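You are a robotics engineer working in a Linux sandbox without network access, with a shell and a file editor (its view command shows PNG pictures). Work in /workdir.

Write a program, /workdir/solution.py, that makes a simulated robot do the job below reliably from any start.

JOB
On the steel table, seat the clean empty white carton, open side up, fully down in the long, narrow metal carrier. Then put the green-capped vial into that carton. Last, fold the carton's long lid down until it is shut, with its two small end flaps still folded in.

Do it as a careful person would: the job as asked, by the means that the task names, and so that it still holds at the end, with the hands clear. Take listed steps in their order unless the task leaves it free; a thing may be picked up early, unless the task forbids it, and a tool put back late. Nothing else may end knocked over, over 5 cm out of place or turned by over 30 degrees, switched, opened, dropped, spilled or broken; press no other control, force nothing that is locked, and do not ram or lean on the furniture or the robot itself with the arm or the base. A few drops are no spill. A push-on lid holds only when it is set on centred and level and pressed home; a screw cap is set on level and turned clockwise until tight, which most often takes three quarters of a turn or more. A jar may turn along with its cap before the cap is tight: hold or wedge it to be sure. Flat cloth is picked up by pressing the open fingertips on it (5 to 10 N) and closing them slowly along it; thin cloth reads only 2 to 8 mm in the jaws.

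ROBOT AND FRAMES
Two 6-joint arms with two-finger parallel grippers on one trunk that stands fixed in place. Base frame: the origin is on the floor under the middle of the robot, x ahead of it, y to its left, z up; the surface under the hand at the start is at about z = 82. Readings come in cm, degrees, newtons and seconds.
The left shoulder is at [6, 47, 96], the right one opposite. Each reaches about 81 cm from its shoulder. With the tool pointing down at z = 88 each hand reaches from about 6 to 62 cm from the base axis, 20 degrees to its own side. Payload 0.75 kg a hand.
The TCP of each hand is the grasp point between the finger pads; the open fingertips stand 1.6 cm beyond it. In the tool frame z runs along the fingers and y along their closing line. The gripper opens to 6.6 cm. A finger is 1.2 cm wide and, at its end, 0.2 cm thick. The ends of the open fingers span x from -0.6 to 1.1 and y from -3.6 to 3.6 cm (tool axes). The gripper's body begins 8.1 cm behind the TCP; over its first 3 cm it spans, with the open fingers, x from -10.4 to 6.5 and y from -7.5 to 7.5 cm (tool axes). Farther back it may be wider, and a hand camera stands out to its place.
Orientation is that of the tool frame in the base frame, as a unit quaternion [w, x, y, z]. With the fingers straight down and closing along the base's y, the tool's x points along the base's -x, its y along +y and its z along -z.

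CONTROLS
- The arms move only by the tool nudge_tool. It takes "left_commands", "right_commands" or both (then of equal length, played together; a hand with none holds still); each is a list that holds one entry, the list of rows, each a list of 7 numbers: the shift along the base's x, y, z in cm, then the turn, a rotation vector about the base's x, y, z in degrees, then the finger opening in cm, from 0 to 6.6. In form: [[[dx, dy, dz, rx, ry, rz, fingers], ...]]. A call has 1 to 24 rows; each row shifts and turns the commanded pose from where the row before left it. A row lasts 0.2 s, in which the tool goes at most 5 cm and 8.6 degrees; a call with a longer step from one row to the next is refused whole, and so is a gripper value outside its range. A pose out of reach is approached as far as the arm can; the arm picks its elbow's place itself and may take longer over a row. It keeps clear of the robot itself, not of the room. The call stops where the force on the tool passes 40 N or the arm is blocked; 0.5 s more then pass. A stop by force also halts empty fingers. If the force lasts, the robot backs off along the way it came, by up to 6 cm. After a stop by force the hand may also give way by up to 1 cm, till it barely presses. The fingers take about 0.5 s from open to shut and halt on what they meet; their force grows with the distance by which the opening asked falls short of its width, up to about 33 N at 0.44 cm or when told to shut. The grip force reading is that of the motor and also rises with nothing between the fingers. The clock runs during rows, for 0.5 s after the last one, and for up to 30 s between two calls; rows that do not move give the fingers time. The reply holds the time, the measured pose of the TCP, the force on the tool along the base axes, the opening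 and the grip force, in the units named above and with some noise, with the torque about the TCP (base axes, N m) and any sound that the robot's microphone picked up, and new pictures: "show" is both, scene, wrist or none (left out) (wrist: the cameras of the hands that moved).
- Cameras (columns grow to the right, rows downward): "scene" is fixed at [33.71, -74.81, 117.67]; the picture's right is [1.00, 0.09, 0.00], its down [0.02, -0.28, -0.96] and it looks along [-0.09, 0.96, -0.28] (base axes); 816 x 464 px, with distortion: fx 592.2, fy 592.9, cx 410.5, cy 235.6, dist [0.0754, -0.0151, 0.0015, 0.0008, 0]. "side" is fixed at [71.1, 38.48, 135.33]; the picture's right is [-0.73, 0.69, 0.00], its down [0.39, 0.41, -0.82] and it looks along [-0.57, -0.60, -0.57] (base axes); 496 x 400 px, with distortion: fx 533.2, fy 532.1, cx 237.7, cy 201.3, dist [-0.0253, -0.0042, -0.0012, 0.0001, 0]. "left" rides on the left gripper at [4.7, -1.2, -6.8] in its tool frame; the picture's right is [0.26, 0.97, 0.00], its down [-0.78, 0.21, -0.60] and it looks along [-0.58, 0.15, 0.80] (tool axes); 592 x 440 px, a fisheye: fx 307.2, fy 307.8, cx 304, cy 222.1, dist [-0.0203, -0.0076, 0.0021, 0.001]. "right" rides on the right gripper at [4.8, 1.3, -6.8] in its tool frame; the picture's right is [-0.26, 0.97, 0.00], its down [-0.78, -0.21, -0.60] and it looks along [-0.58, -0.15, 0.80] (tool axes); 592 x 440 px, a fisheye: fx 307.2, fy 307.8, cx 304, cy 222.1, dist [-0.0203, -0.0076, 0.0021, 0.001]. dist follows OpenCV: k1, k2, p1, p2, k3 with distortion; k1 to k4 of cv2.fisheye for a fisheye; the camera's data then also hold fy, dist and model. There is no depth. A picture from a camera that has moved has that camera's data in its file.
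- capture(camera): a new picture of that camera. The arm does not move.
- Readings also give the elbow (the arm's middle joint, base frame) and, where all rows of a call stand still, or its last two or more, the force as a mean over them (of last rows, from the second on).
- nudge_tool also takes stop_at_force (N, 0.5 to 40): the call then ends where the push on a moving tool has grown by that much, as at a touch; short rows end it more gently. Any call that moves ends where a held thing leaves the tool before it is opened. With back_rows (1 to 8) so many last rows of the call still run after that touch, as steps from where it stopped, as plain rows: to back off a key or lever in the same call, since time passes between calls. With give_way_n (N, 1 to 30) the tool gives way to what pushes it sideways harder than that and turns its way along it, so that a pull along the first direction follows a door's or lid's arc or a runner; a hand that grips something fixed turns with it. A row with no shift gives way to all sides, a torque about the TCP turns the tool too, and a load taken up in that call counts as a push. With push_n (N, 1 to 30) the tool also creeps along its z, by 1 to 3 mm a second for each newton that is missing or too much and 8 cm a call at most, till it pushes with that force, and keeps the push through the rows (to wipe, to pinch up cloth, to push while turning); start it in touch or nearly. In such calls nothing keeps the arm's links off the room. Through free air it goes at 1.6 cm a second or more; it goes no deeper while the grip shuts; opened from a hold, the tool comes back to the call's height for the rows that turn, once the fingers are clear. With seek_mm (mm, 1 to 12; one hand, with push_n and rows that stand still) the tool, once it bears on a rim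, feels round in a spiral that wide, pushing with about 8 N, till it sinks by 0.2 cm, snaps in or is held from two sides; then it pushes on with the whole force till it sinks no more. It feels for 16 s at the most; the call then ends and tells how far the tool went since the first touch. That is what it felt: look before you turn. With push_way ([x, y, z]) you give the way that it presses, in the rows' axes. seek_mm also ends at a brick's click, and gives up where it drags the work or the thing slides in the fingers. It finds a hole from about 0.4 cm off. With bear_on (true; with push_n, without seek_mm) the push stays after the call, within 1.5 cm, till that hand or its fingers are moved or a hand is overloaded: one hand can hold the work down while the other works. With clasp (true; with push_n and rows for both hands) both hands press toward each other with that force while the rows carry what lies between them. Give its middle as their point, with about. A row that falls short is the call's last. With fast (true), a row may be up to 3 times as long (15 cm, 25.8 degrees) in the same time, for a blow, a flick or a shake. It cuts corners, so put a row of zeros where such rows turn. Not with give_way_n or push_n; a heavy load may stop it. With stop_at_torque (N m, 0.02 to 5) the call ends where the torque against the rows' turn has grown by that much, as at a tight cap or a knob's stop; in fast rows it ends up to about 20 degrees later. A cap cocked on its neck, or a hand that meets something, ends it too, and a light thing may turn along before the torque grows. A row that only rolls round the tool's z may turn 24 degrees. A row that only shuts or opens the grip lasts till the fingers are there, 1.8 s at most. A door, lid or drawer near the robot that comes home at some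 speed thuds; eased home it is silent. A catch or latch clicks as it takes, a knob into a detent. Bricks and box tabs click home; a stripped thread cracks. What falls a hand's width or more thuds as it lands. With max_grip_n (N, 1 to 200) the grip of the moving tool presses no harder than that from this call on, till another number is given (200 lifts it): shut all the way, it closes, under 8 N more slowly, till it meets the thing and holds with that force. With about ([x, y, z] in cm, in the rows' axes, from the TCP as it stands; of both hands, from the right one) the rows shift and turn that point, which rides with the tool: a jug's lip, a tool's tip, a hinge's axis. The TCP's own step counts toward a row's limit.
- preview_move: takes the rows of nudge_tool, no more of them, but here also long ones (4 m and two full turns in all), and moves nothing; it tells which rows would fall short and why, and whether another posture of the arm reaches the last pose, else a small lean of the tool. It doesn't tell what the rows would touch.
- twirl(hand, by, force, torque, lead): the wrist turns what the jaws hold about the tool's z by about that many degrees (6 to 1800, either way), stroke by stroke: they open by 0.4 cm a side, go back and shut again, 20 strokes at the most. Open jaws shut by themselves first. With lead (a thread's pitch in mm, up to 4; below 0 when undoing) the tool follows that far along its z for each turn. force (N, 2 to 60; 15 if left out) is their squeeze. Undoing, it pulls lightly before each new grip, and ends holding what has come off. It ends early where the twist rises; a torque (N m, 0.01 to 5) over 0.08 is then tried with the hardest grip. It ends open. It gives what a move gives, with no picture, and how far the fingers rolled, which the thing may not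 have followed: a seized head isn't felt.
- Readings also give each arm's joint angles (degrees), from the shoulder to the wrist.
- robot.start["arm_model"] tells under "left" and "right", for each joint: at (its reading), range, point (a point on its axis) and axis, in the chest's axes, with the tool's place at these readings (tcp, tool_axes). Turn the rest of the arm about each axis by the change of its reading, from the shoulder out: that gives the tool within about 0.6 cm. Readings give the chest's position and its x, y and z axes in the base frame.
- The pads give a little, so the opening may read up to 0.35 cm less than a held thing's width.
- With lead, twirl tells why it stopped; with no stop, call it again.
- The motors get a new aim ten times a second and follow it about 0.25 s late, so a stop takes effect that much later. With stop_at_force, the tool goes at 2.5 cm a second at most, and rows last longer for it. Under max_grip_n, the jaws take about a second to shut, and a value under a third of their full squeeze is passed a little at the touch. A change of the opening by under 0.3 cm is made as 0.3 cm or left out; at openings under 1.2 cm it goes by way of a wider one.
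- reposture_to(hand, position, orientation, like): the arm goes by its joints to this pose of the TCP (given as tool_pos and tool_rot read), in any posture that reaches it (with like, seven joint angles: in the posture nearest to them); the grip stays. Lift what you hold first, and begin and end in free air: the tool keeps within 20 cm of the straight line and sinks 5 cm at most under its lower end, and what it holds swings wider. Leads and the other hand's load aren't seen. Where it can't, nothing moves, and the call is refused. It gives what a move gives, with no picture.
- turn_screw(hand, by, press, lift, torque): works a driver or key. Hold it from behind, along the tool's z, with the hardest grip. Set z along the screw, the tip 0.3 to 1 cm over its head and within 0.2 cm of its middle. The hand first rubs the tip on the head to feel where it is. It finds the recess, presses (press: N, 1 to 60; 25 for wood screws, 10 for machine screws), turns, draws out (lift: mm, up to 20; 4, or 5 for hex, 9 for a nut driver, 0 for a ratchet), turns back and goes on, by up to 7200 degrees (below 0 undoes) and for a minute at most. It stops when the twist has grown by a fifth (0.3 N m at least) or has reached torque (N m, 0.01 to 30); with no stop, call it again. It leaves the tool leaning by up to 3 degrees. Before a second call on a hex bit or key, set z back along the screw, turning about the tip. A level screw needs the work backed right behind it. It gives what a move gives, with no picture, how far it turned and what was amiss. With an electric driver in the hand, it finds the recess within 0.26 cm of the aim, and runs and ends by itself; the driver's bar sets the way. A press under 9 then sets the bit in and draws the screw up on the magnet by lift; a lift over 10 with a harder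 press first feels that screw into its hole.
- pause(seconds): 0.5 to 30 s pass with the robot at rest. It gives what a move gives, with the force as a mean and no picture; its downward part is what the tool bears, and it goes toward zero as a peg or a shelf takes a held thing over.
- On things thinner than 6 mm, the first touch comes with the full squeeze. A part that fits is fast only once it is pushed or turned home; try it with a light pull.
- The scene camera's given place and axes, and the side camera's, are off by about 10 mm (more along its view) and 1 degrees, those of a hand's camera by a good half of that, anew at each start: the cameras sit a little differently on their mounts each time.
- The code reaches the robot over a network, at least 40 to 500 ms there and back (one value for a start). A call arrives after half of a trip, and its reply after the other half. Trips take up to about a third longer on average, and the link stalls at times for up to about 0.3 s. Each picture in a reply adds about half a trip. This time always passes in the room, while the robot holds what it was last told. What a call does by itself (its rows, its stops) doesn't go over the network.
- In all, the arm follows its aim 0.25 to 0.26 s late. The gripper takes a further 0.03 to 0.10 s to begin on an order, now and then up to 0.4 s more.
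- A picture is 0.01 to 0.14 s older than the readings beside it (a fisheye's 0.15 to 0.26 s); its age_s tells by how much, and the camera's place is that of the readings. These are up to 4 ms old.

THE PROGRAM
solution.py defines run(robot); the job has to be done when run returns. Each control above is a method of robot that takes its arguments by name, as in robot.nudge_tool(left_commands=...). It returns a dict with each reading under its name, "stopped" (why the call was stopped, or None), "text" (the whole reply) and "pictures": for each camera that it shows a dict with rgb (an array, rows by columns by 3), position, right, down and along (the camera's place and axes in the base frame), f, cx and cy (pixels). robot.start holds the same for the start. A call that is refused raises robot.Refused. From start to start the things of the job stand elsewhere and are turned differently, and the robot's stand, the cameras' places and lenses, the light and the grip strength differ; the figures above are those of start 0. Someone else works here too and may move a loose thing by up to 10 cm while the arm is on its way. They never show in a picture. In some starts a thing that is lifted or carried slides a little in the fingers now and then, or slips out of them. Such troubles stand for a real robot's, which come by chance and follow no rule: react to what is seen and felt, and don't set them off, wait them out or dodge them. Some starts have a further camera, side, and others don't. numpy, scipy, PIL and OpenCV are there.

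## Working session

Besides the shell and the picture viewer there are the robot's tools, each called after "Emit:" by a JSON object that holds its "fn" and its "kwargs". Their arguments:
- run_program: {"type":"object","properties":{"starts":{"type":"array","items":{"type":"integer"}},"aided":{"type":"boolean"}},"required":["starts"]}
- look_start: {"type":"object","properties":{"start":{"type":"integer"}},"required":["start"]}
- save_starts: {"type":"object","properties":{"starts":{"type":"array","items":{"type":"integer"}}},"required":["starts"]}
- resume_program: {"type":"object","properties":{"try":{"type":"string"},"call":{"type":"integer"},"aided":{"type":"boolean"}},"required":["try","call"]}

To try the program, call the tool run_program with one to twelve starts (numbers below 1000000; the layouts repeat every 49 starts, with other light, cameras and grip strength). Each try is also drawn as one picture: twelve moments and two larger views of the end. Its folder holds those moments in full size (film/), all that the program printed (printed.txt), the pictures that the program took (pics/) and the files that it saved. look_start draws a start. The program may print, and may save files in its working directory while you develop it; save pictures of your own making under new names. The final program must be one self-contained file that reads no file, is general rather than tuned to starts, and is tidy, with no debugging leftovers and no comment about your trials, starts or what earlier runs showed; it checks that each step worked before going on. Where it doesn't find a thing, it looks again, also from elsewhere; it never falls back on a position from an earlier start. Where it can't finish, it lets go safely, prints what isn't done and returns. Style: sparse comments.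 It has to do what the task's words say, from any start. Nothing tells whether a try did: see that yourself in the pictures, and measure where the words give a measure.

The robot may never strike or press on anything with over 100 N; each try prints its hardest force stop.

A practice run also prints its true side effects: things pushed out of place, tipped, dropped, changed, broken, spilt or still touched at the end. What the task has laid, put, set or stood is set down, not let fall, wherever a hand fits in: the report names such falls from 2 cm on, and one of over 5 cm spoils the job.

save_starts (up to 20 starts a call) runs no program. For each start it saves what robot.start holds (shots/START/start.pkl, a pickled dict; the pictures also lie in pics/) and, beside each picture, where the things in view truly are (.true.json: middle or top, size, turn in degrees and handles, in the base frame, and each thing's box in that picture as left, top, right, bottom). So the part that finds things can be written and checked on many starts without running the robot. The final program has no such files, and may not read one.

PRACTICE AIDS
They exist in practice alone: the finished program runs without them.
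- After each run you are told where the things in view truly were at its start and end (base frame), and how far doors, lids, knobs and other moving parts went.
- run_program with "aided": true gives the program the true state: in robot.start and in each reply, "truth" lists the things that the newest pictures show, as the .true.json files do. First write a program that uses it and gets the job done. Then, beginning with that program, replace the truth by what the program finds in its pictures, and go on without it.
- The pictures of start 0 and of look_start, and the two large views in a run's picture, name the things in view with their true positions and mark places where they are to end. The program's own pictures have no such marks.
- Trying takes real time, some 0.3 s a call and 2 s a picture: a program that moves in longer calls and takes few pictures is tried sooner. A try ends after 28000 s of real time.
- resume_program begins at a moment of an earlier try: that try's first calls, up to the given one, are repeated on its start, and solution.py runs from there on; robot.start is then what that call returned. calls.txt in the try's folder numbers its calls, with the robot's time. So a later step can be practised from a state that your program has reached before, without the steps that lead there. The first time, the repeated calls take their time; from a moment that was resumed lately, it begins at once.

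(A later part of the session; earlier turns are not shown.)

View /workdir/view/a.png

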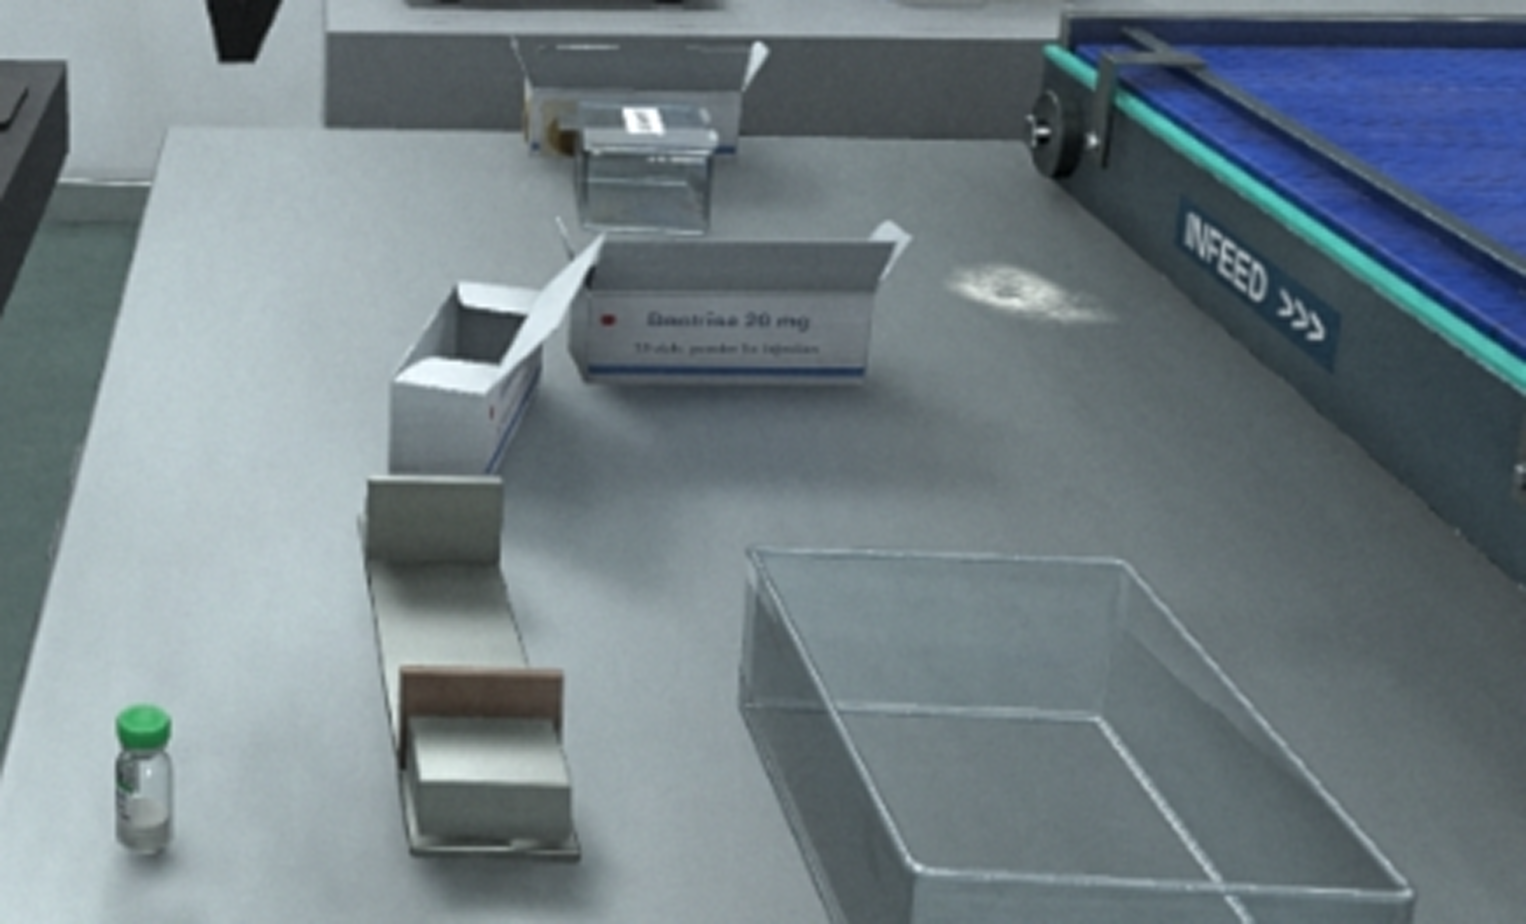

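View /workdir/view/b.png

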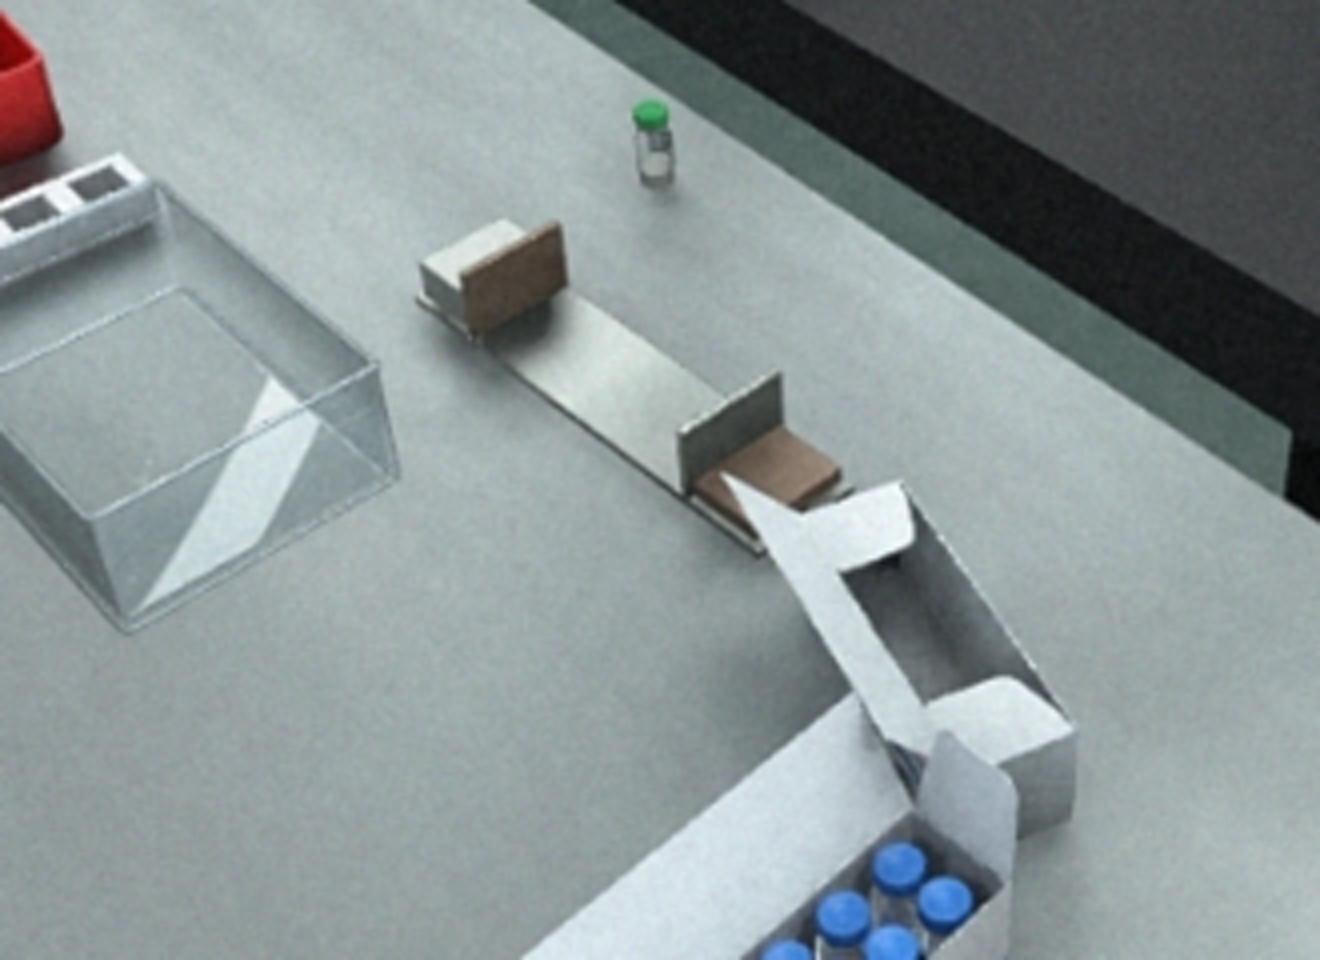

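View /workdir/view/c.png

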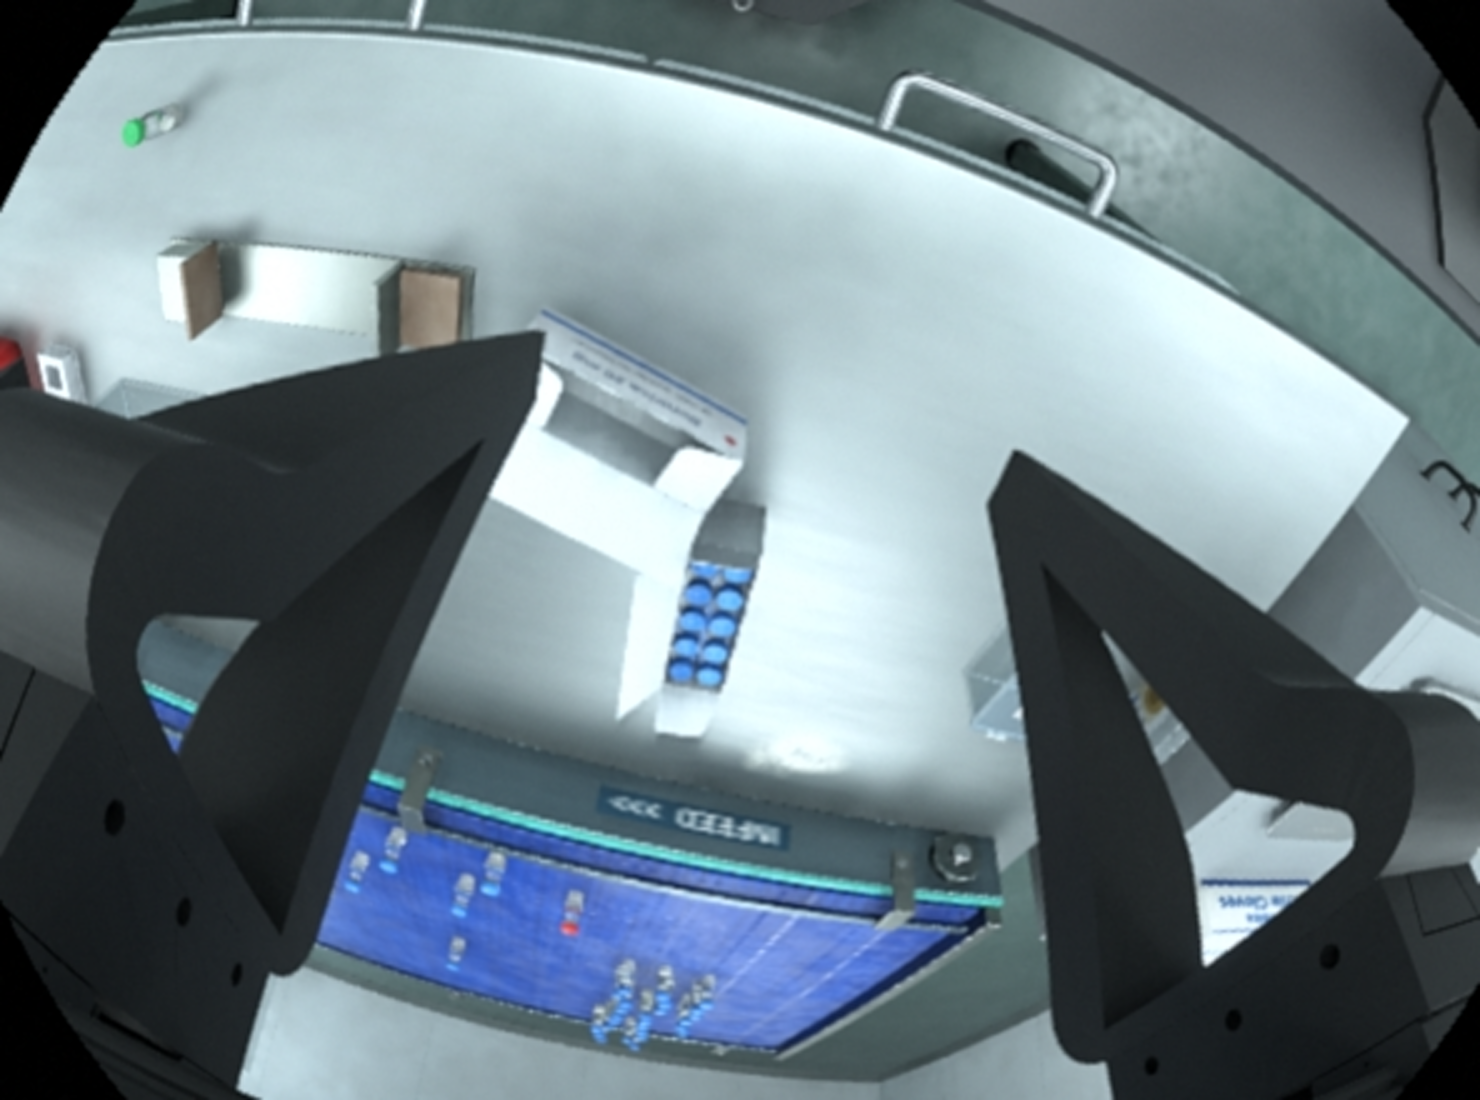

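View /workdir/view/d.png

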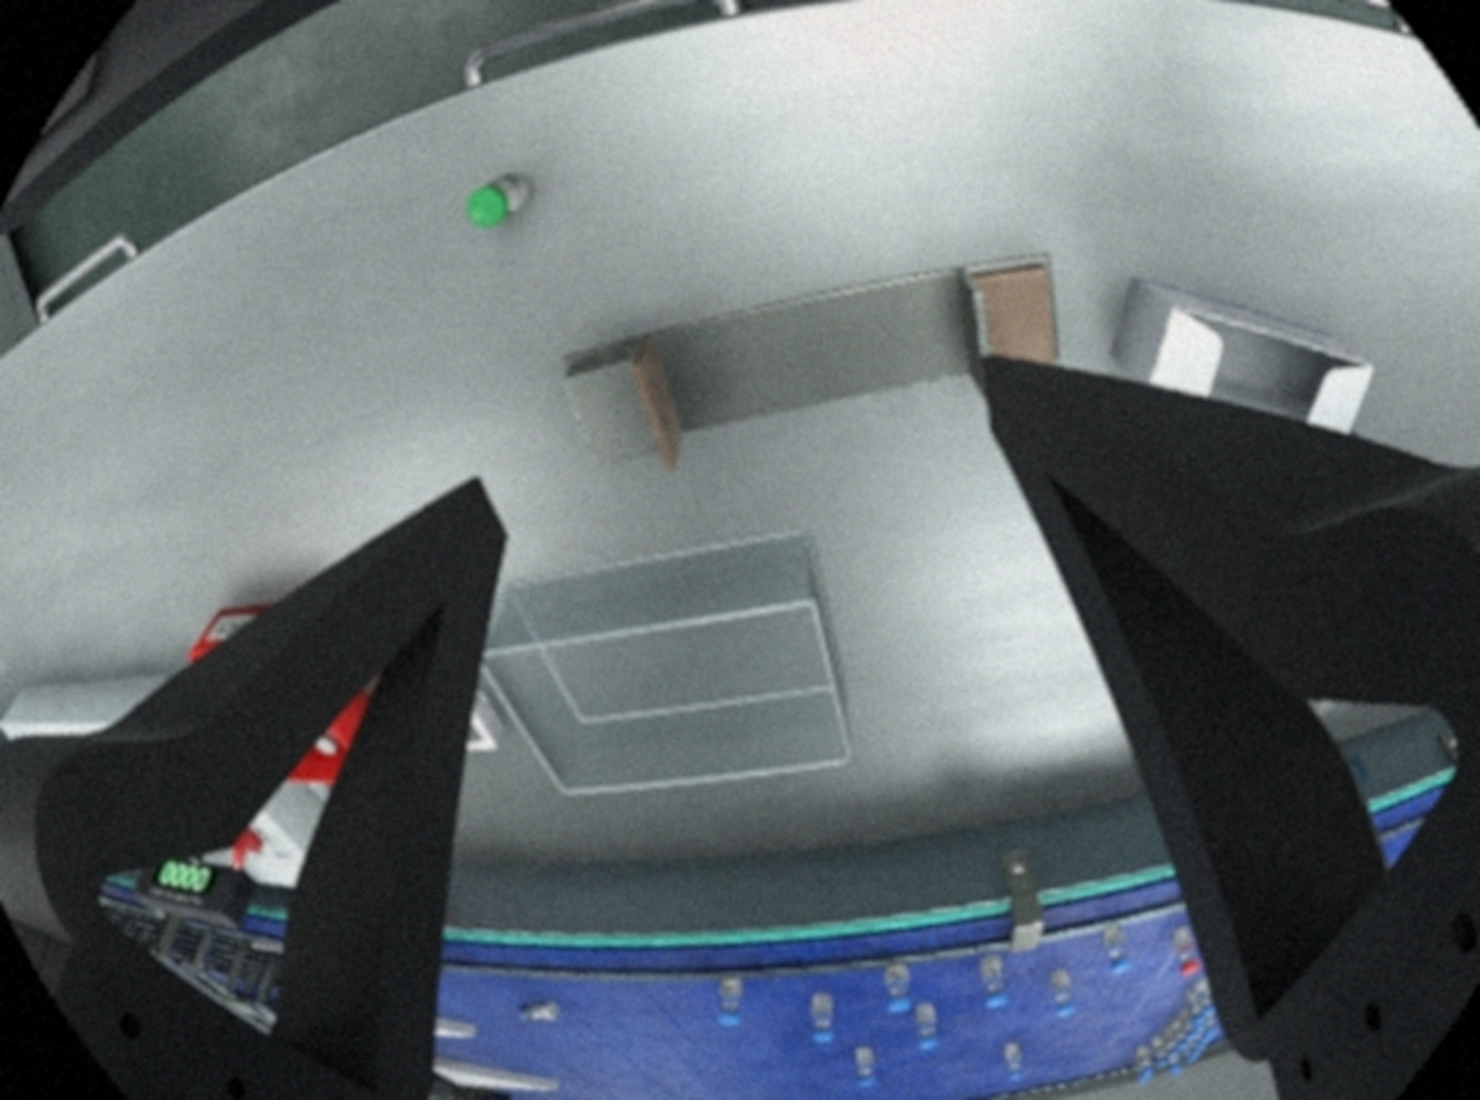

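```bash
cd /workdir; cat > dev/tab.py <<'E'
import json,pickle,glob
for s in range(49):
    T={}
    lids=[]
    names=set()
    tops={}
    for f in glob.glob(f'shots/{s}/pics/*.true.json'):
        for t in json.load(open(f))['things']:
            names.add(t['name'])
            if 'size' in t and 'centre' in t and t['name']!='packed vial': T[t['name']]=t
            if 'top' in t: tops[t['name']]=t
            if t['name']=='carton lid': lids.append(t)
    st=pickle.load(open(f'shots/{s}/start.pkl','rb'))
    c=T['empty carton'];k=T.get('carton carrier',{});v=T.get('green-capped vial',{})
    l=min(lids,key=lambda t:(t['pivot'][0]-c['centre'][0])**2+(t['pivot'][1]-c['centre'][1])**2)
    o=[t for t in lids if t['pivot']!=l['pivot']]
    print(s,'C',c['centre'],c['yaw'],c['size'],'lid',l['now'],l['axis'][:2],'| K',k.get('centre'),k.get('yaw'),k.get('size'),'| V',v.get('centre'),v.get('size'),'| other',o[0]['pivot'][:2] if o else None,o[0]['axis'][:2] if o else None, T.get('transparent box',{}).get('centre'))
    if s<49: print('     ',tops.get('carton carrier'),st['left_tool_pos'],st['right_tool_pos'],len(st['pictures']),names-{'carton lid','empty carton','carton carrier','green-capped vial','flip-off cap','front dust flap','rear dust flap','packed vial','transparent box'})
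E
python3 dev/tab.py
```

```text
0 C [40.8, 5.3, 84.1] -16.0 [3.8, 11.8, 4.1] lid 130.2 [0.28, 0.96] | K [39.0, -13.7, 83.8] 3.0 [4.7, 20.4, 3.6] | V [29.8, -23.8, 83.7] [1.6, 1.6, 3.4] | other [51.9, 10.6] [1.0, 0.07] [53.3, -23.0, 84.7]
      {'name': 'carton carrier', 'top': [39.0, -13.7, 82.4], 'size': [4.6, 12.2], 'yaw': 3.0} [26.92, 10.95, 108.44] [32.2, -14.75, 104.77] 4 set()
1 C [41.4, 12.5, 84.0] -24.0 [3.8, 11.8, 4.1] lid 130.3 [0.4, 0.92] | K None None None | V [28.9, -13.8, 83.7] [1.6, 1.6, 3.4] | other [51.0, 20.6] [1.0, 0.07] None
      {'name': 'carton carrier', 'top': [46.0, 1.4, 82.4], 'size': [4.6, 12.2], 'yaw': -89.0} [35.45, 22.25, 104.68] [28.33, -6.16, 107.61] 4 set()
2 C [50.2, 14.9, 84.0] 16.0 [3.8, 11.8, 4.1] lid 130.3 [-0.28, 0.96] | K [39.7, -4.3, 83.8] 167.0 [4.7, 20.4, 3.6] | V [39.4, -18.8, 83.7] [1.6, 1.6, 3.4] | other [61.5, 15.6] [1.0, 0.07] None
      {'name': 'carton carrier', 'top': [39.7, -4.3, 82.4], 'size': [4.6, 12.2], 'yaw': 167.0} [30.29, 18.45, 110.49] [28.51, -5.31, 104.59] 4 {'tool drawer'}
3 C [37.2, 13.8, 84.0] -115.0 [3.8, 11.8, 4.1] lid 130.3 [0.91, -0.41] | K [37.2, -3.7, 83.8] -131.0 [4.7, 20.4, 3.6] | V [39.4, -18.8, 83.7] [1.6, 1.6, 3.4] | other [61.5, 15.6] [1.0, 0.07] None
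      {'name': 'carton carrier', 'top': [37.2, -3.7, 82.4], 'size': [4.6, 12.2], 'yaw': -131.0} [38.56, 23.21, 104.71] [28.33, -6.36, 104.67] 4 set()
4 C [38.7, 20.2, 84.0] 144.0 [3.8, 11.8, 4.1] lid 130.3 [-0.59, -0.8] | K [41.8, 3.7, 83.8] -43.0 [4.7, 20.4, 3.6] | V [34.2, -13.8, 83.7] [1.6, 1.6, 3.4] | other [56.3, 20.6] [1.0, 0.07] None
      {'name': 'carton carrier', 'top': [41.8, 3.7, 82.4], 'size': [4.6, 12.2], 'yaw': -43.0} [31.87, 27.13, 107.45] [28.68, -3.93, 104.58] 4 set()
5 C [30.8, 15.4, 84.0] -134.0 [3.8, 11.8, 4.1] lid 130.3 [0.72, -0.7] | K [38.6, -4.1, 83.8] 9.0 [4.7, 20.4, 3.6] | V [27.3, -13.8, 83.7] [1.6, 1.6, 3.4] | other [49.4, 20.6] [1.0, 0.07] [50.8, -13.0, 84.7]
      {'name': 'carton carrier', 'top': [38.6, -4.1, 82.4], 'size': [4.6, 12.2], 'yaw': 9.0} [32.94, 25.84, 112.2] [28.65, -4.37, 104.57] 4 set()
6 C [46.7, 18.4, 84.0] -63.0 [3.8, 11.8, 4.1] lid 130.3 [0.89, 0.45] | K [40.5, -1.4, 83.8] -145.0 [4.7, 20.4, 3.6] | V [39.9, -18.8, 83.7] [1.6, 1.6, 3.4] | other [62.0, 15.6] [1.0, 0.07] [63.4, -18.0, 84.7]
      {'name': 'carton carrier', 'top': [40.5, -1.4, 82.4], 'size': [4.6, 12.2], 'yaw': -145.0} [27.42, 22.48, 115.95] [28.41, -5.83, 104.64] 4 {'tool drawer'}
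7 C [34.5, 4.6, 84.0] -33.0 [3.8, 11.8, 4.1] lid 130.3 [0.55, 0.83] | K None None None | V [34.1, -13.8, 83.7] [1.6, 1.6, 3.4] | other [56.2, 20.6] [1.0, 0.07] None
      {'name': 'carton carrier', 'top': [53.0, 5.8, 82.4], 'size': [4.6, 12.2], 'yaw': 77.0} [31.37, 16.48, 104.77] [27.4, -9.65, 108.02] 4 set()
8 C [49.9, 3.8, 84.0] 24.0 [3.8, 11.8, 4.1] lid 130.3 [-0.41, 0.91] | K [47.4, -18.4, 83.8] -19.0 [4.7, 20.4, 3.6] | V [39.8, -18.8, 83.7] [1.6, 1.6, 3.4] | other [61.9, 15.6] [1.0, 0.07] [63.3, -18.0, 84.7]
      {'name': 'carton carrier', 'top': [47.4, -18.4, 82.4], 'size': [4.6, 12.2], 'yaw': -19.0} [26.68, 11.46, 107.63] [32.63, -13.68, 104.72] 4 {'tool drawer'}
9 C [26.5, 13.9, 84.0] -29.0 [3.8, 11.8, 4.1] lid 130.3 [0.49, 0.87] | K [38.3, 3.4, 83.8] -95.0 [4.7, 20.4, 3.6] | V [30.0, -18.8, 83.7] [1.6, 1.6, 3.4] | other [52.1, 15.6] [1.0, 0.07] None
      {'name': 'carton carrier', 'top': [38.3, 3.4, 82.4], 'size': [4.6, 12.2], 'yaw': -95.0} [31.8, 27.24, 110.2] [28.87, -2.3, 104.52] 4 {'sample box lid'}
10 C [28.8, 17.0, 84.0] 74.0 [3.8, 11.8, 4.1] lid 130.3 [-0.96, 0.28] | K [39.3, 1.2, 83.8] 16.0 [4.7, 20.4, 3.6] | V [29.0, -13.8, 83.7] [1.6, 1.6, 3.4] | other [51.1, 20.6] [1.0, 0.07] [52.5, -13.0, 84.7]
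      {'name': 'carton carrier', 'top': [39.3, 1.2, 82.4], 'size': [4.6, 12.2], 'yaw': 16.0} [28.54, 30.58, 116.02] [29.01, 0.44, 104.53] 4 {'tool drawer'}
11 C [38.0, 5.5, 84.0] 96.0 [3.8, 11.8, 4.1] lid 130.3 [-0.99, -0.1] | K None None None | V [23.4, -18.8, 83.7] [1.6, 1.6, 3.4] | other [45.5, 15.6] [1.0, 0.07] None
      {'name': 'carton carrier', 'top': [28.6, -6.3, 82.4], 'size': [4.6, 12.2], 'yaw': -75.0} [26.43, 11.94, 110.44] [39.67, -46.95, 109.9] 4 {'start button', 'power switch', 'capless vial', 'stop button', 'reject tray'}
12 C [31.2, 2.8, 84.0] -104.0 [3.8, 11.8, 4.1] lid 130.3 [0.97, -0.25] | K [48.9, -11.3, 83.8] -17.0 [4.7, 20.4, 3.6] | V [38.4, -23.8, 83.7] [1.6, 1.6, 3.4] | other [60.5, 10.6] [1.0, 0.07] [61.9, -23.0, 84.7]
      {'name': 'carton carrier', 'top': [48.9, -11.3, 82.4], 'size': [4.6, 12.2], 'yaw': -17.0} [33.9, 10.43, 104.67] [36.59, -20.32, 104.71] 4 set()
13 C [34.0, 10.6, 84.0] 29.0 [3.8, 11.8, 4.1] lid 130.3 [-0.48, 0.88] | K [43.9, -0.4, 83.8] -90.0 [4.7, 20.4, 3.6] | V [38.2, -18.8, 83.7] [1.6, 1.6, 3.4] | other [60.3, 15.6] [1.0, 0.07] None
      {'name': 'carton carrier', 'top': [43.9, -0.4, 82.4], 'size': [4.6, 12.2], 'yaw': -90.0} [30.08, 18.8, 111.09] [28.52, -5.11, 104.57] 4 {'tool drawer'}
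14 C [34.3, 14.3, 84.0] -169.0 [3.8, 11.8, 4.1] lid 130.3 [0.2, -0.98] | K [34.1, -6.6, 83.8] 127.0 [4.7, 20.4, 3.6] | V [29.3, -23.8, 83.7] [1.6, 1.6, 3.4] | other [51.4, 10.6] [1.0, 0.07] None
      {'name': 'carton carrier', 'top': [34.1, -6.6, 82.4], 'size': [4.6, 12.2], 'yaw': 127.0} [30.08, 18.74, 112.5] [28.18, -6.71, 104.63] 4 set()
15 C [32.9, 24.5, 84.0] -99.0 [3.8, 11.8, 4.1] lid 130.3 [0.99, -0.15] | K None None None | V [25.5, -13.8, 83.7] [1.6, 1.6, 3.4] | other None None None
      {'name': 'carton carrier', 'top': [35.3, 5.2, 82.4], 'size': [4.6, 12.2], 'yaw': 6.0} [27.14, 36.82, 108.95] [39.57, -47.1, 103.67] 4 {'speed dial', 'start button', 'power switch', 'lane feed button', 'stop button', 'capless vial', 'reject tray'}
16 C [44.1, 7.6, 84.0] 72.0 [3.8, 11.8, 4.1] lid 130.3 [-0.95, 0.3] | K [30.1, 1.5, 83.8] 6.0 [4.7, 20.4, 3.6] | V [26.5, -13.8, 83.7] [1.6, 1.6, 3.4] | other [48.6, 20.6] [1.0, 0.07] [50.0, -13.0, 84.7]
      {'name': 'carton carrier', 'top': [30.1, 1.5, 82.4], 'size': [4.6, 12.2], 'yaw': 6.0} [30.03, 18.71, 109.75] [28.28, -6.35, 104.63] 4 set()
17 C [32.6, 21.6, 84.0] 162.0 [3.8, 11.8, 4.1] lid 130.3 [-0.31, -0.95] | K [32.6, 4.7, 83.8] 88.0 [4.7, 20.4, 3.6] | V [27.9, -13.8, 83.7] [1.6, 1.6, 3.4] | other [50.9, 54.3] [1.0, 0.0] [51.4, -13.0, 84.7]
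      {'name': 'carton carrier', 'top': [32.6, 4.7, 82.4], 'size': [4.6, 12.2], 'yaw': 88.0} [37.34, 44.14, 112.34] [29.01, 0.29, 104.55] 4 {'sample box lid', 'lidded sample box'}
18 C [53.2, 13.7, 84.0] 4.0 [3.8, 11.8, 4.1] lid 130.3 [-0.07, 1.0] | K [48.0, -5.3, 83.8] -104.0 [4.7, 20.4, 3.6] | V [43.2, -18.8, 83.7] [1.6, 1.6, 3.4] | other [65.3, 15.6] [1.0, 0.07] None
      {'name': 'carton carrier', 'top': [48.0, -5.3, 82.4], 'size': [4.6, 12.2], 'yaw': -104.0} [31.89, 15.33, 104.7] [27.26, -9.99, 110.65] 4 {'carton drawer'}
19 C [44.2, 23.7, 84.0] -13.0 [3.8, 11.8, 4.1] lid 130.3 [0.22, 0.98] | K [57.3, 3.9, 83.8] 82.0 [4.7, 20.4, 3.6] | V [37.3, -13.8, 83.7] [1.6, 1.6, 3.4] | other [59.4, 20.6] [1.0, 0.07] [60.8, -13.0, 84.7]
      {'name': 'carton carrier', 'top': [57.3, 3.9, 82.4], 'size': [4.6, 12.2], 'yaw': 82.0} [31.43, 27.71, 113.92] [28.68, -4.24, 104.57] 4 {'tool drawer'}
20 C [32.9, 5.0, 84.0] 140.0 [3.8, 11.8, 4.1] lid 130.3 [-0.64, -0.76] | K [29.8, -11.9, 83.8] -98.0 [4.7, 20.4, 3.6] | V [27.4, -18.8, 83.7] [1.6, 1.6, 3.4] | other [49.5, 15.6] [1.0, 0.07] None
      {'name': 'carton carrier', 'top': [29.8, -11.9, 82.4], 'size': [4.6, 12.2], 'yaw': -98.0} [31.47, 16.35, 104.76] [31.8, -15.63, 104.72] 4 set()
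21 C [41.8, 15.3, 84.0] -4.0 [3.8, 11.8, 4.1] lid 130.3 [0.07, 1.0] | K [40.7, -8.3, 83.8] 75.0 [4.7, 20.4, 3.6] | V [38.7, -23.8, 83.7] [1.6, 1.6, 3.4] | other [60.8, 10.6] [1.0, 0.07] None
      {'name': 'carton carrier', 'top': [40.7, -8.3, 82.4], 'size': [4.6, 12.2], 'yaw': 75.0} [35.23, 22.56, 104.73] [28.5, -5.29, 104.58] 4 {'sample box lid'}
22 C [27.8, 17.4, 84.0] -123.0 [3.8, 11.8, 4.1] lid 130.3 [0.84, -0.54] | K None None None | V [23.4, -13.8, 83.7] [1.6, 1.6, 3.4] | other [45.5, 20.6] [1.0, 0.07] None
      {'name': 'carton carrier', 'top': [32.7, -1.7, 82.4], 'size': [4.6, 12.2], 'yaw': -175.0} [32.42, 26.37, 107.55] [39.58, -46.93, 103.67] 4 {'start button', 'power switch', 'capless vial', 'stop button', 'reject tray'}
23 C [40.7, 5.1, 84.0] -76.0 [3.8, 11.8, 4.1] lid 130.3 [0.97, 0.25] | K [47.0, -10.2, 83.8] 151.0 [4.7, 20.4, 3.6] | V [37.6, -23.8, 83.7] [1.6, 1.6, 3.4] | other [59.7, 10.6] [1.0, 0.07] None
      {'name': 'carton carrier', 'top': [47.0, -10.2, 82.4], 'size': [4.6, 12.2], 'yaw': 151.0} [32.53, 13.91, 104.71] [26.71, -11.27, 108.54] 4 set()
24 C [39.0, 1.6, 84.0] 78.0 [3.8, 11.8, 4.1] lid 130.3 [-0.98, 0.21] | K [30.6, -10.4, 83.8] 69.0 [4.7, 20.4, 3.6] | V [31.1, -18.8, 83.7] [1.6, 1.6, 3.4] | other [53.2, 15.6] [1.0, 0.07] None
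      {'name': 'carton carrier', 'top': [30.6, -10.4, 82.4], 'size': [4.6, 12.2], 'yaw': 69.0} [32.68, 13.73, 104.65] [32.45, -14.18, 104.71] 4 set()
25 C [29.8, 8.3, 84.0] -142.0 [3.8, 11.8, 4.1] lid 130.3 [0.61, -0.79] | K [44.5, -9.2, 83.8] 5.0 [4.7, 20.4, 3.6] | V [34.4, -18.8, 83.7] [1.6, 1.6, 3.4] | other [56.5, 15.6] [1.0, 0.07] [57.9, -18.0, 84.7]
      {'name': 'carton carrier', 'top': [44.5, -9.2, 82.4], 'size': [4.6, 12.2], 'yaw': 5.0} [26.75, 11.29, 107.35] [33.74, -10.81, 104.55] 4 {'tool drawer'}
26 C [33.1, 10.7, 84.0] -41.0 [3.8, 11.8, 4.1] lid 130.3 [0.66, 0.75] | K None None None | V [32.9, -23.8, 83.7] [1.6, 1.6, 3.4] | other [55.0, 10.6] [1.0, 0.07] None
      {'name': 'carton carrier', 'top': [44.7, -16.3, 82.4], 'size': [4.6, 12.2], 'yaw': -8.0} [31.63, 16.0, 104.71] [27.6, -8.99, 108.07] 4 set()
27 C [39.6, 24.6, 84.0] -167.0 [3.8, 11.8, 4.1] lid 130.3 [0.23, -0.97] | K None None None | V [30.8, -18.8, 83.7] [1.6, 1.6, 3.4] | other None None None
      {'name': 'carton carrier', 'top': [40.4, -5.6, 82.4], 'size': [4.6, 12.2], 'yaw': -163.0} [28.77, 30.37, 115.57] [39.59, -47.11, 103.69] 4 {'speed dial', 'vial rack', 'start button', 'power switch', 'lane feed button', 'stop button', 'capless vial', 'mode switch', 'reject tray'}
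28 C [53.5, 16.4, 84.0] -89.0 [3.8, 11.8, 4.1] lid 130.3 [1.0, 0.02] | K [37.4, 8.8, 83.8] -141.0 [4.7, 20.4, 3.6] | V [33.1, -13.8, 83.7] [1.6, 1.6, 3.4] | other [55.2, 20.6] [1.0, 0.07] None
      {'name': 'carton carrier', 'top': [37.4, 8.8, 82.4], 'size': [4.6, 12.2], 'yaw': -141.0} [33.79, 30.08, 109.91] [28.3, -6.26, 104.58] 4 set()
29 C [35.0, 18.8, 84.0] -169.0 [3.8, 11.8, 4.1] lid 130.3 [0.19, -0.98] | K [26.3, -5.9, 83.8] 154.0 [4.7, 20.4, 3.6] | V [25.2, -18.8, 83.7] [1.6, 1.6, 3.4] | other [47.3, 15.6] [1.0, 0.07] [48.7, -18.0, 84.7]
      {'name': 'carton carrier', 'top': [26.3, -5.9, 82.4], 'size': [4.6, 12.2], 'yaw': 154.0} [34.76, 31.11, 113.73] [28.6, -4.88, 104.62] 4 {'sample box lid', 'lidded sample box'}
30 C [33.1, 9.0, 84.0] -85.0 [3.8, 11.8, 4.1] lid 130.3 [1.0, 0.09] | K [24.5, -5.5, 83.8] 8.0 [4.7, 20.4, 3.6] | V [23.3, -18.8, 83.7] [1.6, 1.6, 3.4] | other [45.4, 15.6] [1.0, 0.07] None
      {'name': 'carton carrier', 'top': [24.5, -5.5, 82.4], 'size': [4.6, 12.2], 'yaw': 8.0} [30.82, 17.58, 109.8] [28.43, -5.85, 104.6] 4 set()
31 C [42.1, 6.4, 84.0] -174.0 [3.8, 11.8, 4.1] lid 130.3 [0.11, -0.99] | K None None None | V [42.1, -18.8, 83.7] [1.6, 1.6, 3.4] | other [64.2, 15.6] [1.0, 0.07] None
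      {'name': 'carton carrier', 'top': [60.3, 2.7, 82.4], 'size': [4.6, 12.2], 'yaw': 32.0} [30.76, 17.59, 107.13] [26.85, -10.89, 110.97] 4 {'carton drawer'}
32 C [48.9, 12.3, 84.0] 100.0 [3.8, 11.8, 4.1] lid 130.3 [-0.98, -0.18] | K [55.1, 1.7, 83.8] -80.0 [4.7, 20.4, 3.6] | V [44.3, -18.8, 83.7] [1.6, 1.6, 3.4] | other None None None
      {'name': 'carton carrier', 'top': [55.1, 1.7, 82.4], 'size': [4.6, 12.2], 'yaw': -80.0} [28.5, 21.02, 113.84] [28.27, -6.48, 104.6] 4 {'tool drawer'}
33 C [43.8, 19.8, 84.0] -75.0 [3.8, 11.8, 4.1] lid 130.3 [0.97, 0.25] | K [44.8, -4.1, 83.8] 97.0 [4.7, 20.4, 3.6] | V [38.0, -18.8, 83.7] [1.6, 1.6, 3.4] | other [60.1, 15.6] [1.0, 0.07] [61.5, -18.0, 84.7]
      {'name': 'carton carrier', 'top': [44.8, -4.1, 82.4], 'size': [4.6, 12.2], 'yaw': 97.0} [30.36, 28.86, 115.24] [28.52, -5.26, 106.8] 4 {'sample box lid', 'tool drawer'}
34 C [34.1, 18.5, 84.0] 59.0 [3.8, 11.8, 4.1] lid 130.3 [-0.85, 0.52] | K [35.8, -7.1, 83.8] 80.0 [4.7, 20.4, 3.6] | V [37.8, -18.8, 83.7] [1.6, 1.6, 3.4] | other [60.8, 49.3] [1.0, 0.0] None
      {'name': 'carton carrier', 'top': [35.8, -7.1, 82.4], 'size': [4.6, 12.2], 'yaw': 80.0} [38.41, 39.77, 107.0] [28.98, -1.2, 104.49] 4 {'oil-stained carton', 'sample box lid', 'lidded sample box'}
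35 C [27.4, 17.0, 84.0] 168.0 [3.8, 11.8, 4.1] lid 130.3 [-0.21, -0.98] | K [31.5, -6.9, 83.8] -71.0 [4.7, 20.4, 3.6] | V [22.2, -23.8, 83.7] [1.6, 1.6, 3.4] | other [44.3, 10.6] [1.0, 0.07] None
      {'name': 'carton carrier', 'top': [31.5, -6.9, 82.4], 'size': [4.6, 12.2], 'yaw': -71.0} [27.44, 22.44, 113.89] [28.67, -4.25, 104.57] 4 set()
36 C [34.9, 14.6, 84.0] 112.0 [3.8, 11.8, 4.1] lid 130.3 [-0.93, -0.38] | K [46.8, 0.5, 83.8] -96.0 [4.7, 20.4, 3.6] | V [38.3, -23.8, 83.7] [1.6, 1.6, 3.4] | other [60.4, 10.6] [1.0, 0.07] None
      {'name': 'carton carrier', 'top': [46.8, 0.5, 82.4], 'size': [4.6, 12.2], 'yaw': -96.0} [31.56, 27.48, 114.43] [28.79, -3.33, 104.61] 4 {'tool drawer'}
37 C [31.8, 6.4, 84.0] -41.0 [3.8, 11.8, 4.1] lid 130.3 [0.66, 0.75] | K [43.3, -7.1, 83.8] 71.0 [4.7, 20.4, 3.6] | V [30.7, -23.8, 83.7] [1.6, 1.6, 3.4] | other [52.8, 10.6] [1.0, 0.07] None
      {'name': 'carton carrier', 'top': [43.3, -7.1, 82.4], 'size': [4.6, 12.2], 'yaw': 71.0} [33.43, 11.64, 104.65] [33.28, -12.16, 104.72] 4 set()
38 C [38.4, 16.1, 84.0] -142.0 [3.8, 11.8, 4.1] lid 130.3 [0.62, -0.79] | K [42.2, -2.1, 83.8] 98.0 [4.7, 20.4, 3.6] | V [36.6, -23.8, 83.7] [1.6, 1.6, 3.4] | other [58.7, 10.6] [1.0, 0.07] None
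      {'name': 'carton carrier', 'top': [42.2, -2.1, 82.4], 'size': [4.6, 12.2], 'yaw': 98.0} [30.44, 18.14, 108.4] [28.57, -4.93, 104.67] 4 set()
39 C [37.2, 5.7, 84.0] -125.0 [3.8, 11.8, 4.1] lid 130.3 [0.82, -0.58] | K [30.5, -9.0, 83.8] 102.0 [4.7, 20.4, 3.6] | V [24.9, -18.8, 83.7] [1.6, 1.6, 3.4] | other [47.0, 15.6] [1.0, 0.07] None
      {'name': 'carton carrier', 'top': [30.5, -9.0, 82.4], 'size': [4.6, 12.2], 'yaw': 102.0} [30.85, 17.5, 108.9] [27.5, -9.26, 108.62] 4 set()
40 C [34.3, 11.6, 84.0] 0.0 [3.8, 11.8, 4.1] lid 130.3 [-0.01, 1.0] | K [48.5, 8.2, 83.8] -8.0 [4.7, 20.4, 3.6] | V [37.9, -18.8, 83.7] [1.6, 1.6, 3.4] | other [60.0, 15.6] [1.0, 0.07] None
      {'name': 'carton carrier', 'top': [48.5, 8.2, 82.4], 'size': [4.6, 12.2], 'yaw': -8.0} [36.86, 29.62, 109.83] [28.78, -3.47, 104.65] 4 {'sample box lid'}
41 C [35.2, 6.8, 84.0] 25.0 [3.8, 11.8, 4.1] lid 130.3 [-0.43, 0.9] | K [32.6, -3.3, 83.8] 88.0 [4.7, 20.4, 3.6] | V [24.1, -18.8, 83.7] [1.6, 1.6, 3.4] | other [46.2, 15.6] [1.0, 0.07] [47.6, -18.0, 84.7]
      {'name': 'carton carrier', 'top': [32.6, -3.3, 82.4], 'size': [4.6, 12.2], 'yaw': 88.0} [26.61, 11.5, 108.45] [28.11, -7.09, 104.67] 4 set()
42 C [32.7, 15.1, 84.0] -31.0 [3.8, 11.8, 4.1] lid 130.3 [0.51, 0.86] | K [32.5, 3.3, 83.8] 87.0 [4.7, 20.4, 3.6] | V [25.1, -18.8, 83.7] [1.6, 1.6, 3.4] | other [47.2, 15.6] [1.0, 0.07] [48.6, -18.0, 84.7]
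      {'name': 'carton carrier', 'top': [32.5, 3.3, 82.4], 'size': [4.6, 12.2], 'yaw': 87.0} [28.24, 21.35, 112.7] [28.39, -5.83, 104.6] 4 set()
43 C [27.7, 24.0, 84.0] 21.0 [3.8, 11.8, 4.1] lid 130.3 [-0.36, 0.93] | K None None None | V [24.0, -18.8, 83.7] [1.6, 1.6, 3.4] | other [47.0, 49.3] [1.0, 0.0] None
      {'name': 'carton carrier', 'top': [28.9, -7.7, 82.4], 'size': [4.6, 12.2], 'yaw': 67.0} [34.33, 45.4, 108.08] [39.63, -47.04, 103.7] 4 {'oil-stained carton', 'vial rack', 'start button', 'power switch', 'capless vial', 'lidded sample box', 'sample box lid', 'reject tray'}
44 C [30.1, 12.6, 84.0] -83.0 [3.8, 11.8, 4.1] lid 130.3 [0.99, 0.12] | K [30.0, -12.2, 83.8] 169.0 [4.7, 20.4, 3.6] | V [22.0, -18.8, 83.7] [1.6, 1.6, 3.4] | other [44.1, 15.6] [1.0, 0.07] None
      {'name': 'carton carrier', 'top': [30.0, -12.2, 82.4], 'size': [4.6, 12.2], 'yaw': 169.0} [41.43, 28.19, 104.78] [28.08, -7.16, 104.67] 4 {'sample box lid'}
45 C [42.2, 9.8, 84.0] 61.0 [3.8, 11.8, 4.1] lid 130.3 [-0.88, 0.48] | K [38.8, -8.3, 83.8] 73.0 [4.7, 20.4, 3.6] | V [33.8, -18.8, 83.7] [1.6, 1.6, 3.4] | other [55.9, 15.6] [1.0, 0.07] None
      {'name': 'carton carrier', 'top': [38.8, -8.3, 82.4], 'size': [4.6, 12.2], 'yaw': 73.0} [35.37, 22.32, 104.82] [33.21, -12.18, 104.65] 4 set()
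46 C [40.8, 6.8, 84.0] -108.0 [3.8, 11.8, 4.1] lid 130.3 [0.95, -0.31] | K [32.4, -3.3, 83.8] 91.0 [4.7, 20.4, 3.6] | V [29.3, -18.8, 83.7] [1.6, 1.6, 3.4] | other [51.4, 15.6] [1.0, 0.07] None
      {'name': 'carton carrier', 'top': [32.4, -3.3, 82.4], 'size': [4.6, 12.2], 'yaw': 91.0} [33.16, 12.33, 104.6] [33.42, -11.65, 104.61] 4 set()
47 C [44.9, 18.9, 84.0] -17.0 [3.8, 11.8, 4.1] lid 130.3 [0.3, 0.95] | K [34.2, -5.6, 83.8] -119.0 [4.7, 20.4, 3.6] | V [38.5, -18.8, 83.7] [1.6, 1.6, 3.4] | other [60.6, 15.6] [1.0, 0.07] None
      {'name': 'carton carrier', 'top': [34.2, -5.6, 82.4], 'size': [4.6, 12.2], 'yaw': -119.0} [31.6, 27.4, 111.35] [28.5, -5.19, 104.56] 4 {'tool drawer'}
48 C [32.4, 0.9, 84.0] -139.0 [3.8, 11.8, 4.1] lid 130.3 [0.66, -0.75] | K None None None | V [23.0, -23.8, 83.7] [1.6, 1.6, 3.4] | other [45.1, 10.6] [1.0, 0.07] None
      {'name': 'carton carrier', 'top': [35.0, -17.9, 82.4], 'size': [4.6, 12.2], 'yaw': -176.0} [34.17, 9.37, 104.62] [31.35, -16.45, 111.11] 4 {'filled carton'}
```

```bash
cd /workdir; cat > dev/mont.py <<'E'
import cv2,numpy as np,sys
def mont(ims,cols,labels=None):
    h=max(i.shape[0] for i in ims);w=max(i.shape[1] for i in ims)
    rows=(len(ims)+cols-1)//cols
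    M=np.zeros((rows*h,cols*w,3),np.uint8)
    for k,i in enumerate(ims):
        i=i.copy()
        if labels: cv2.putText(i,str(labels[k]),(5,20),0,0.6,(0,255,255),2)
        M[k//cols*h:k//cols*h+i.shape[0],k%cols*w:k%cols*w+i.shape[1]]=i
    return M
if __name__=='__main__':
    for c,cols,ss in [('scene',3,range(1,13)),('side',4,range(1,17)),('left',3,range(1,13)),('right',3,range(1,13))]:
        ims=[cv2.imread(f'shots/{s}/pics/000_{c}.png') for s in ss]
        if c=='scene': ims=[i[100:,200:] for i in ims]
        cv2.imwrite(f'view/m_{c}.png',mont(ims,cols,list(ss)))
E
python3 dev/mont.py
```

```text
(no output)
```

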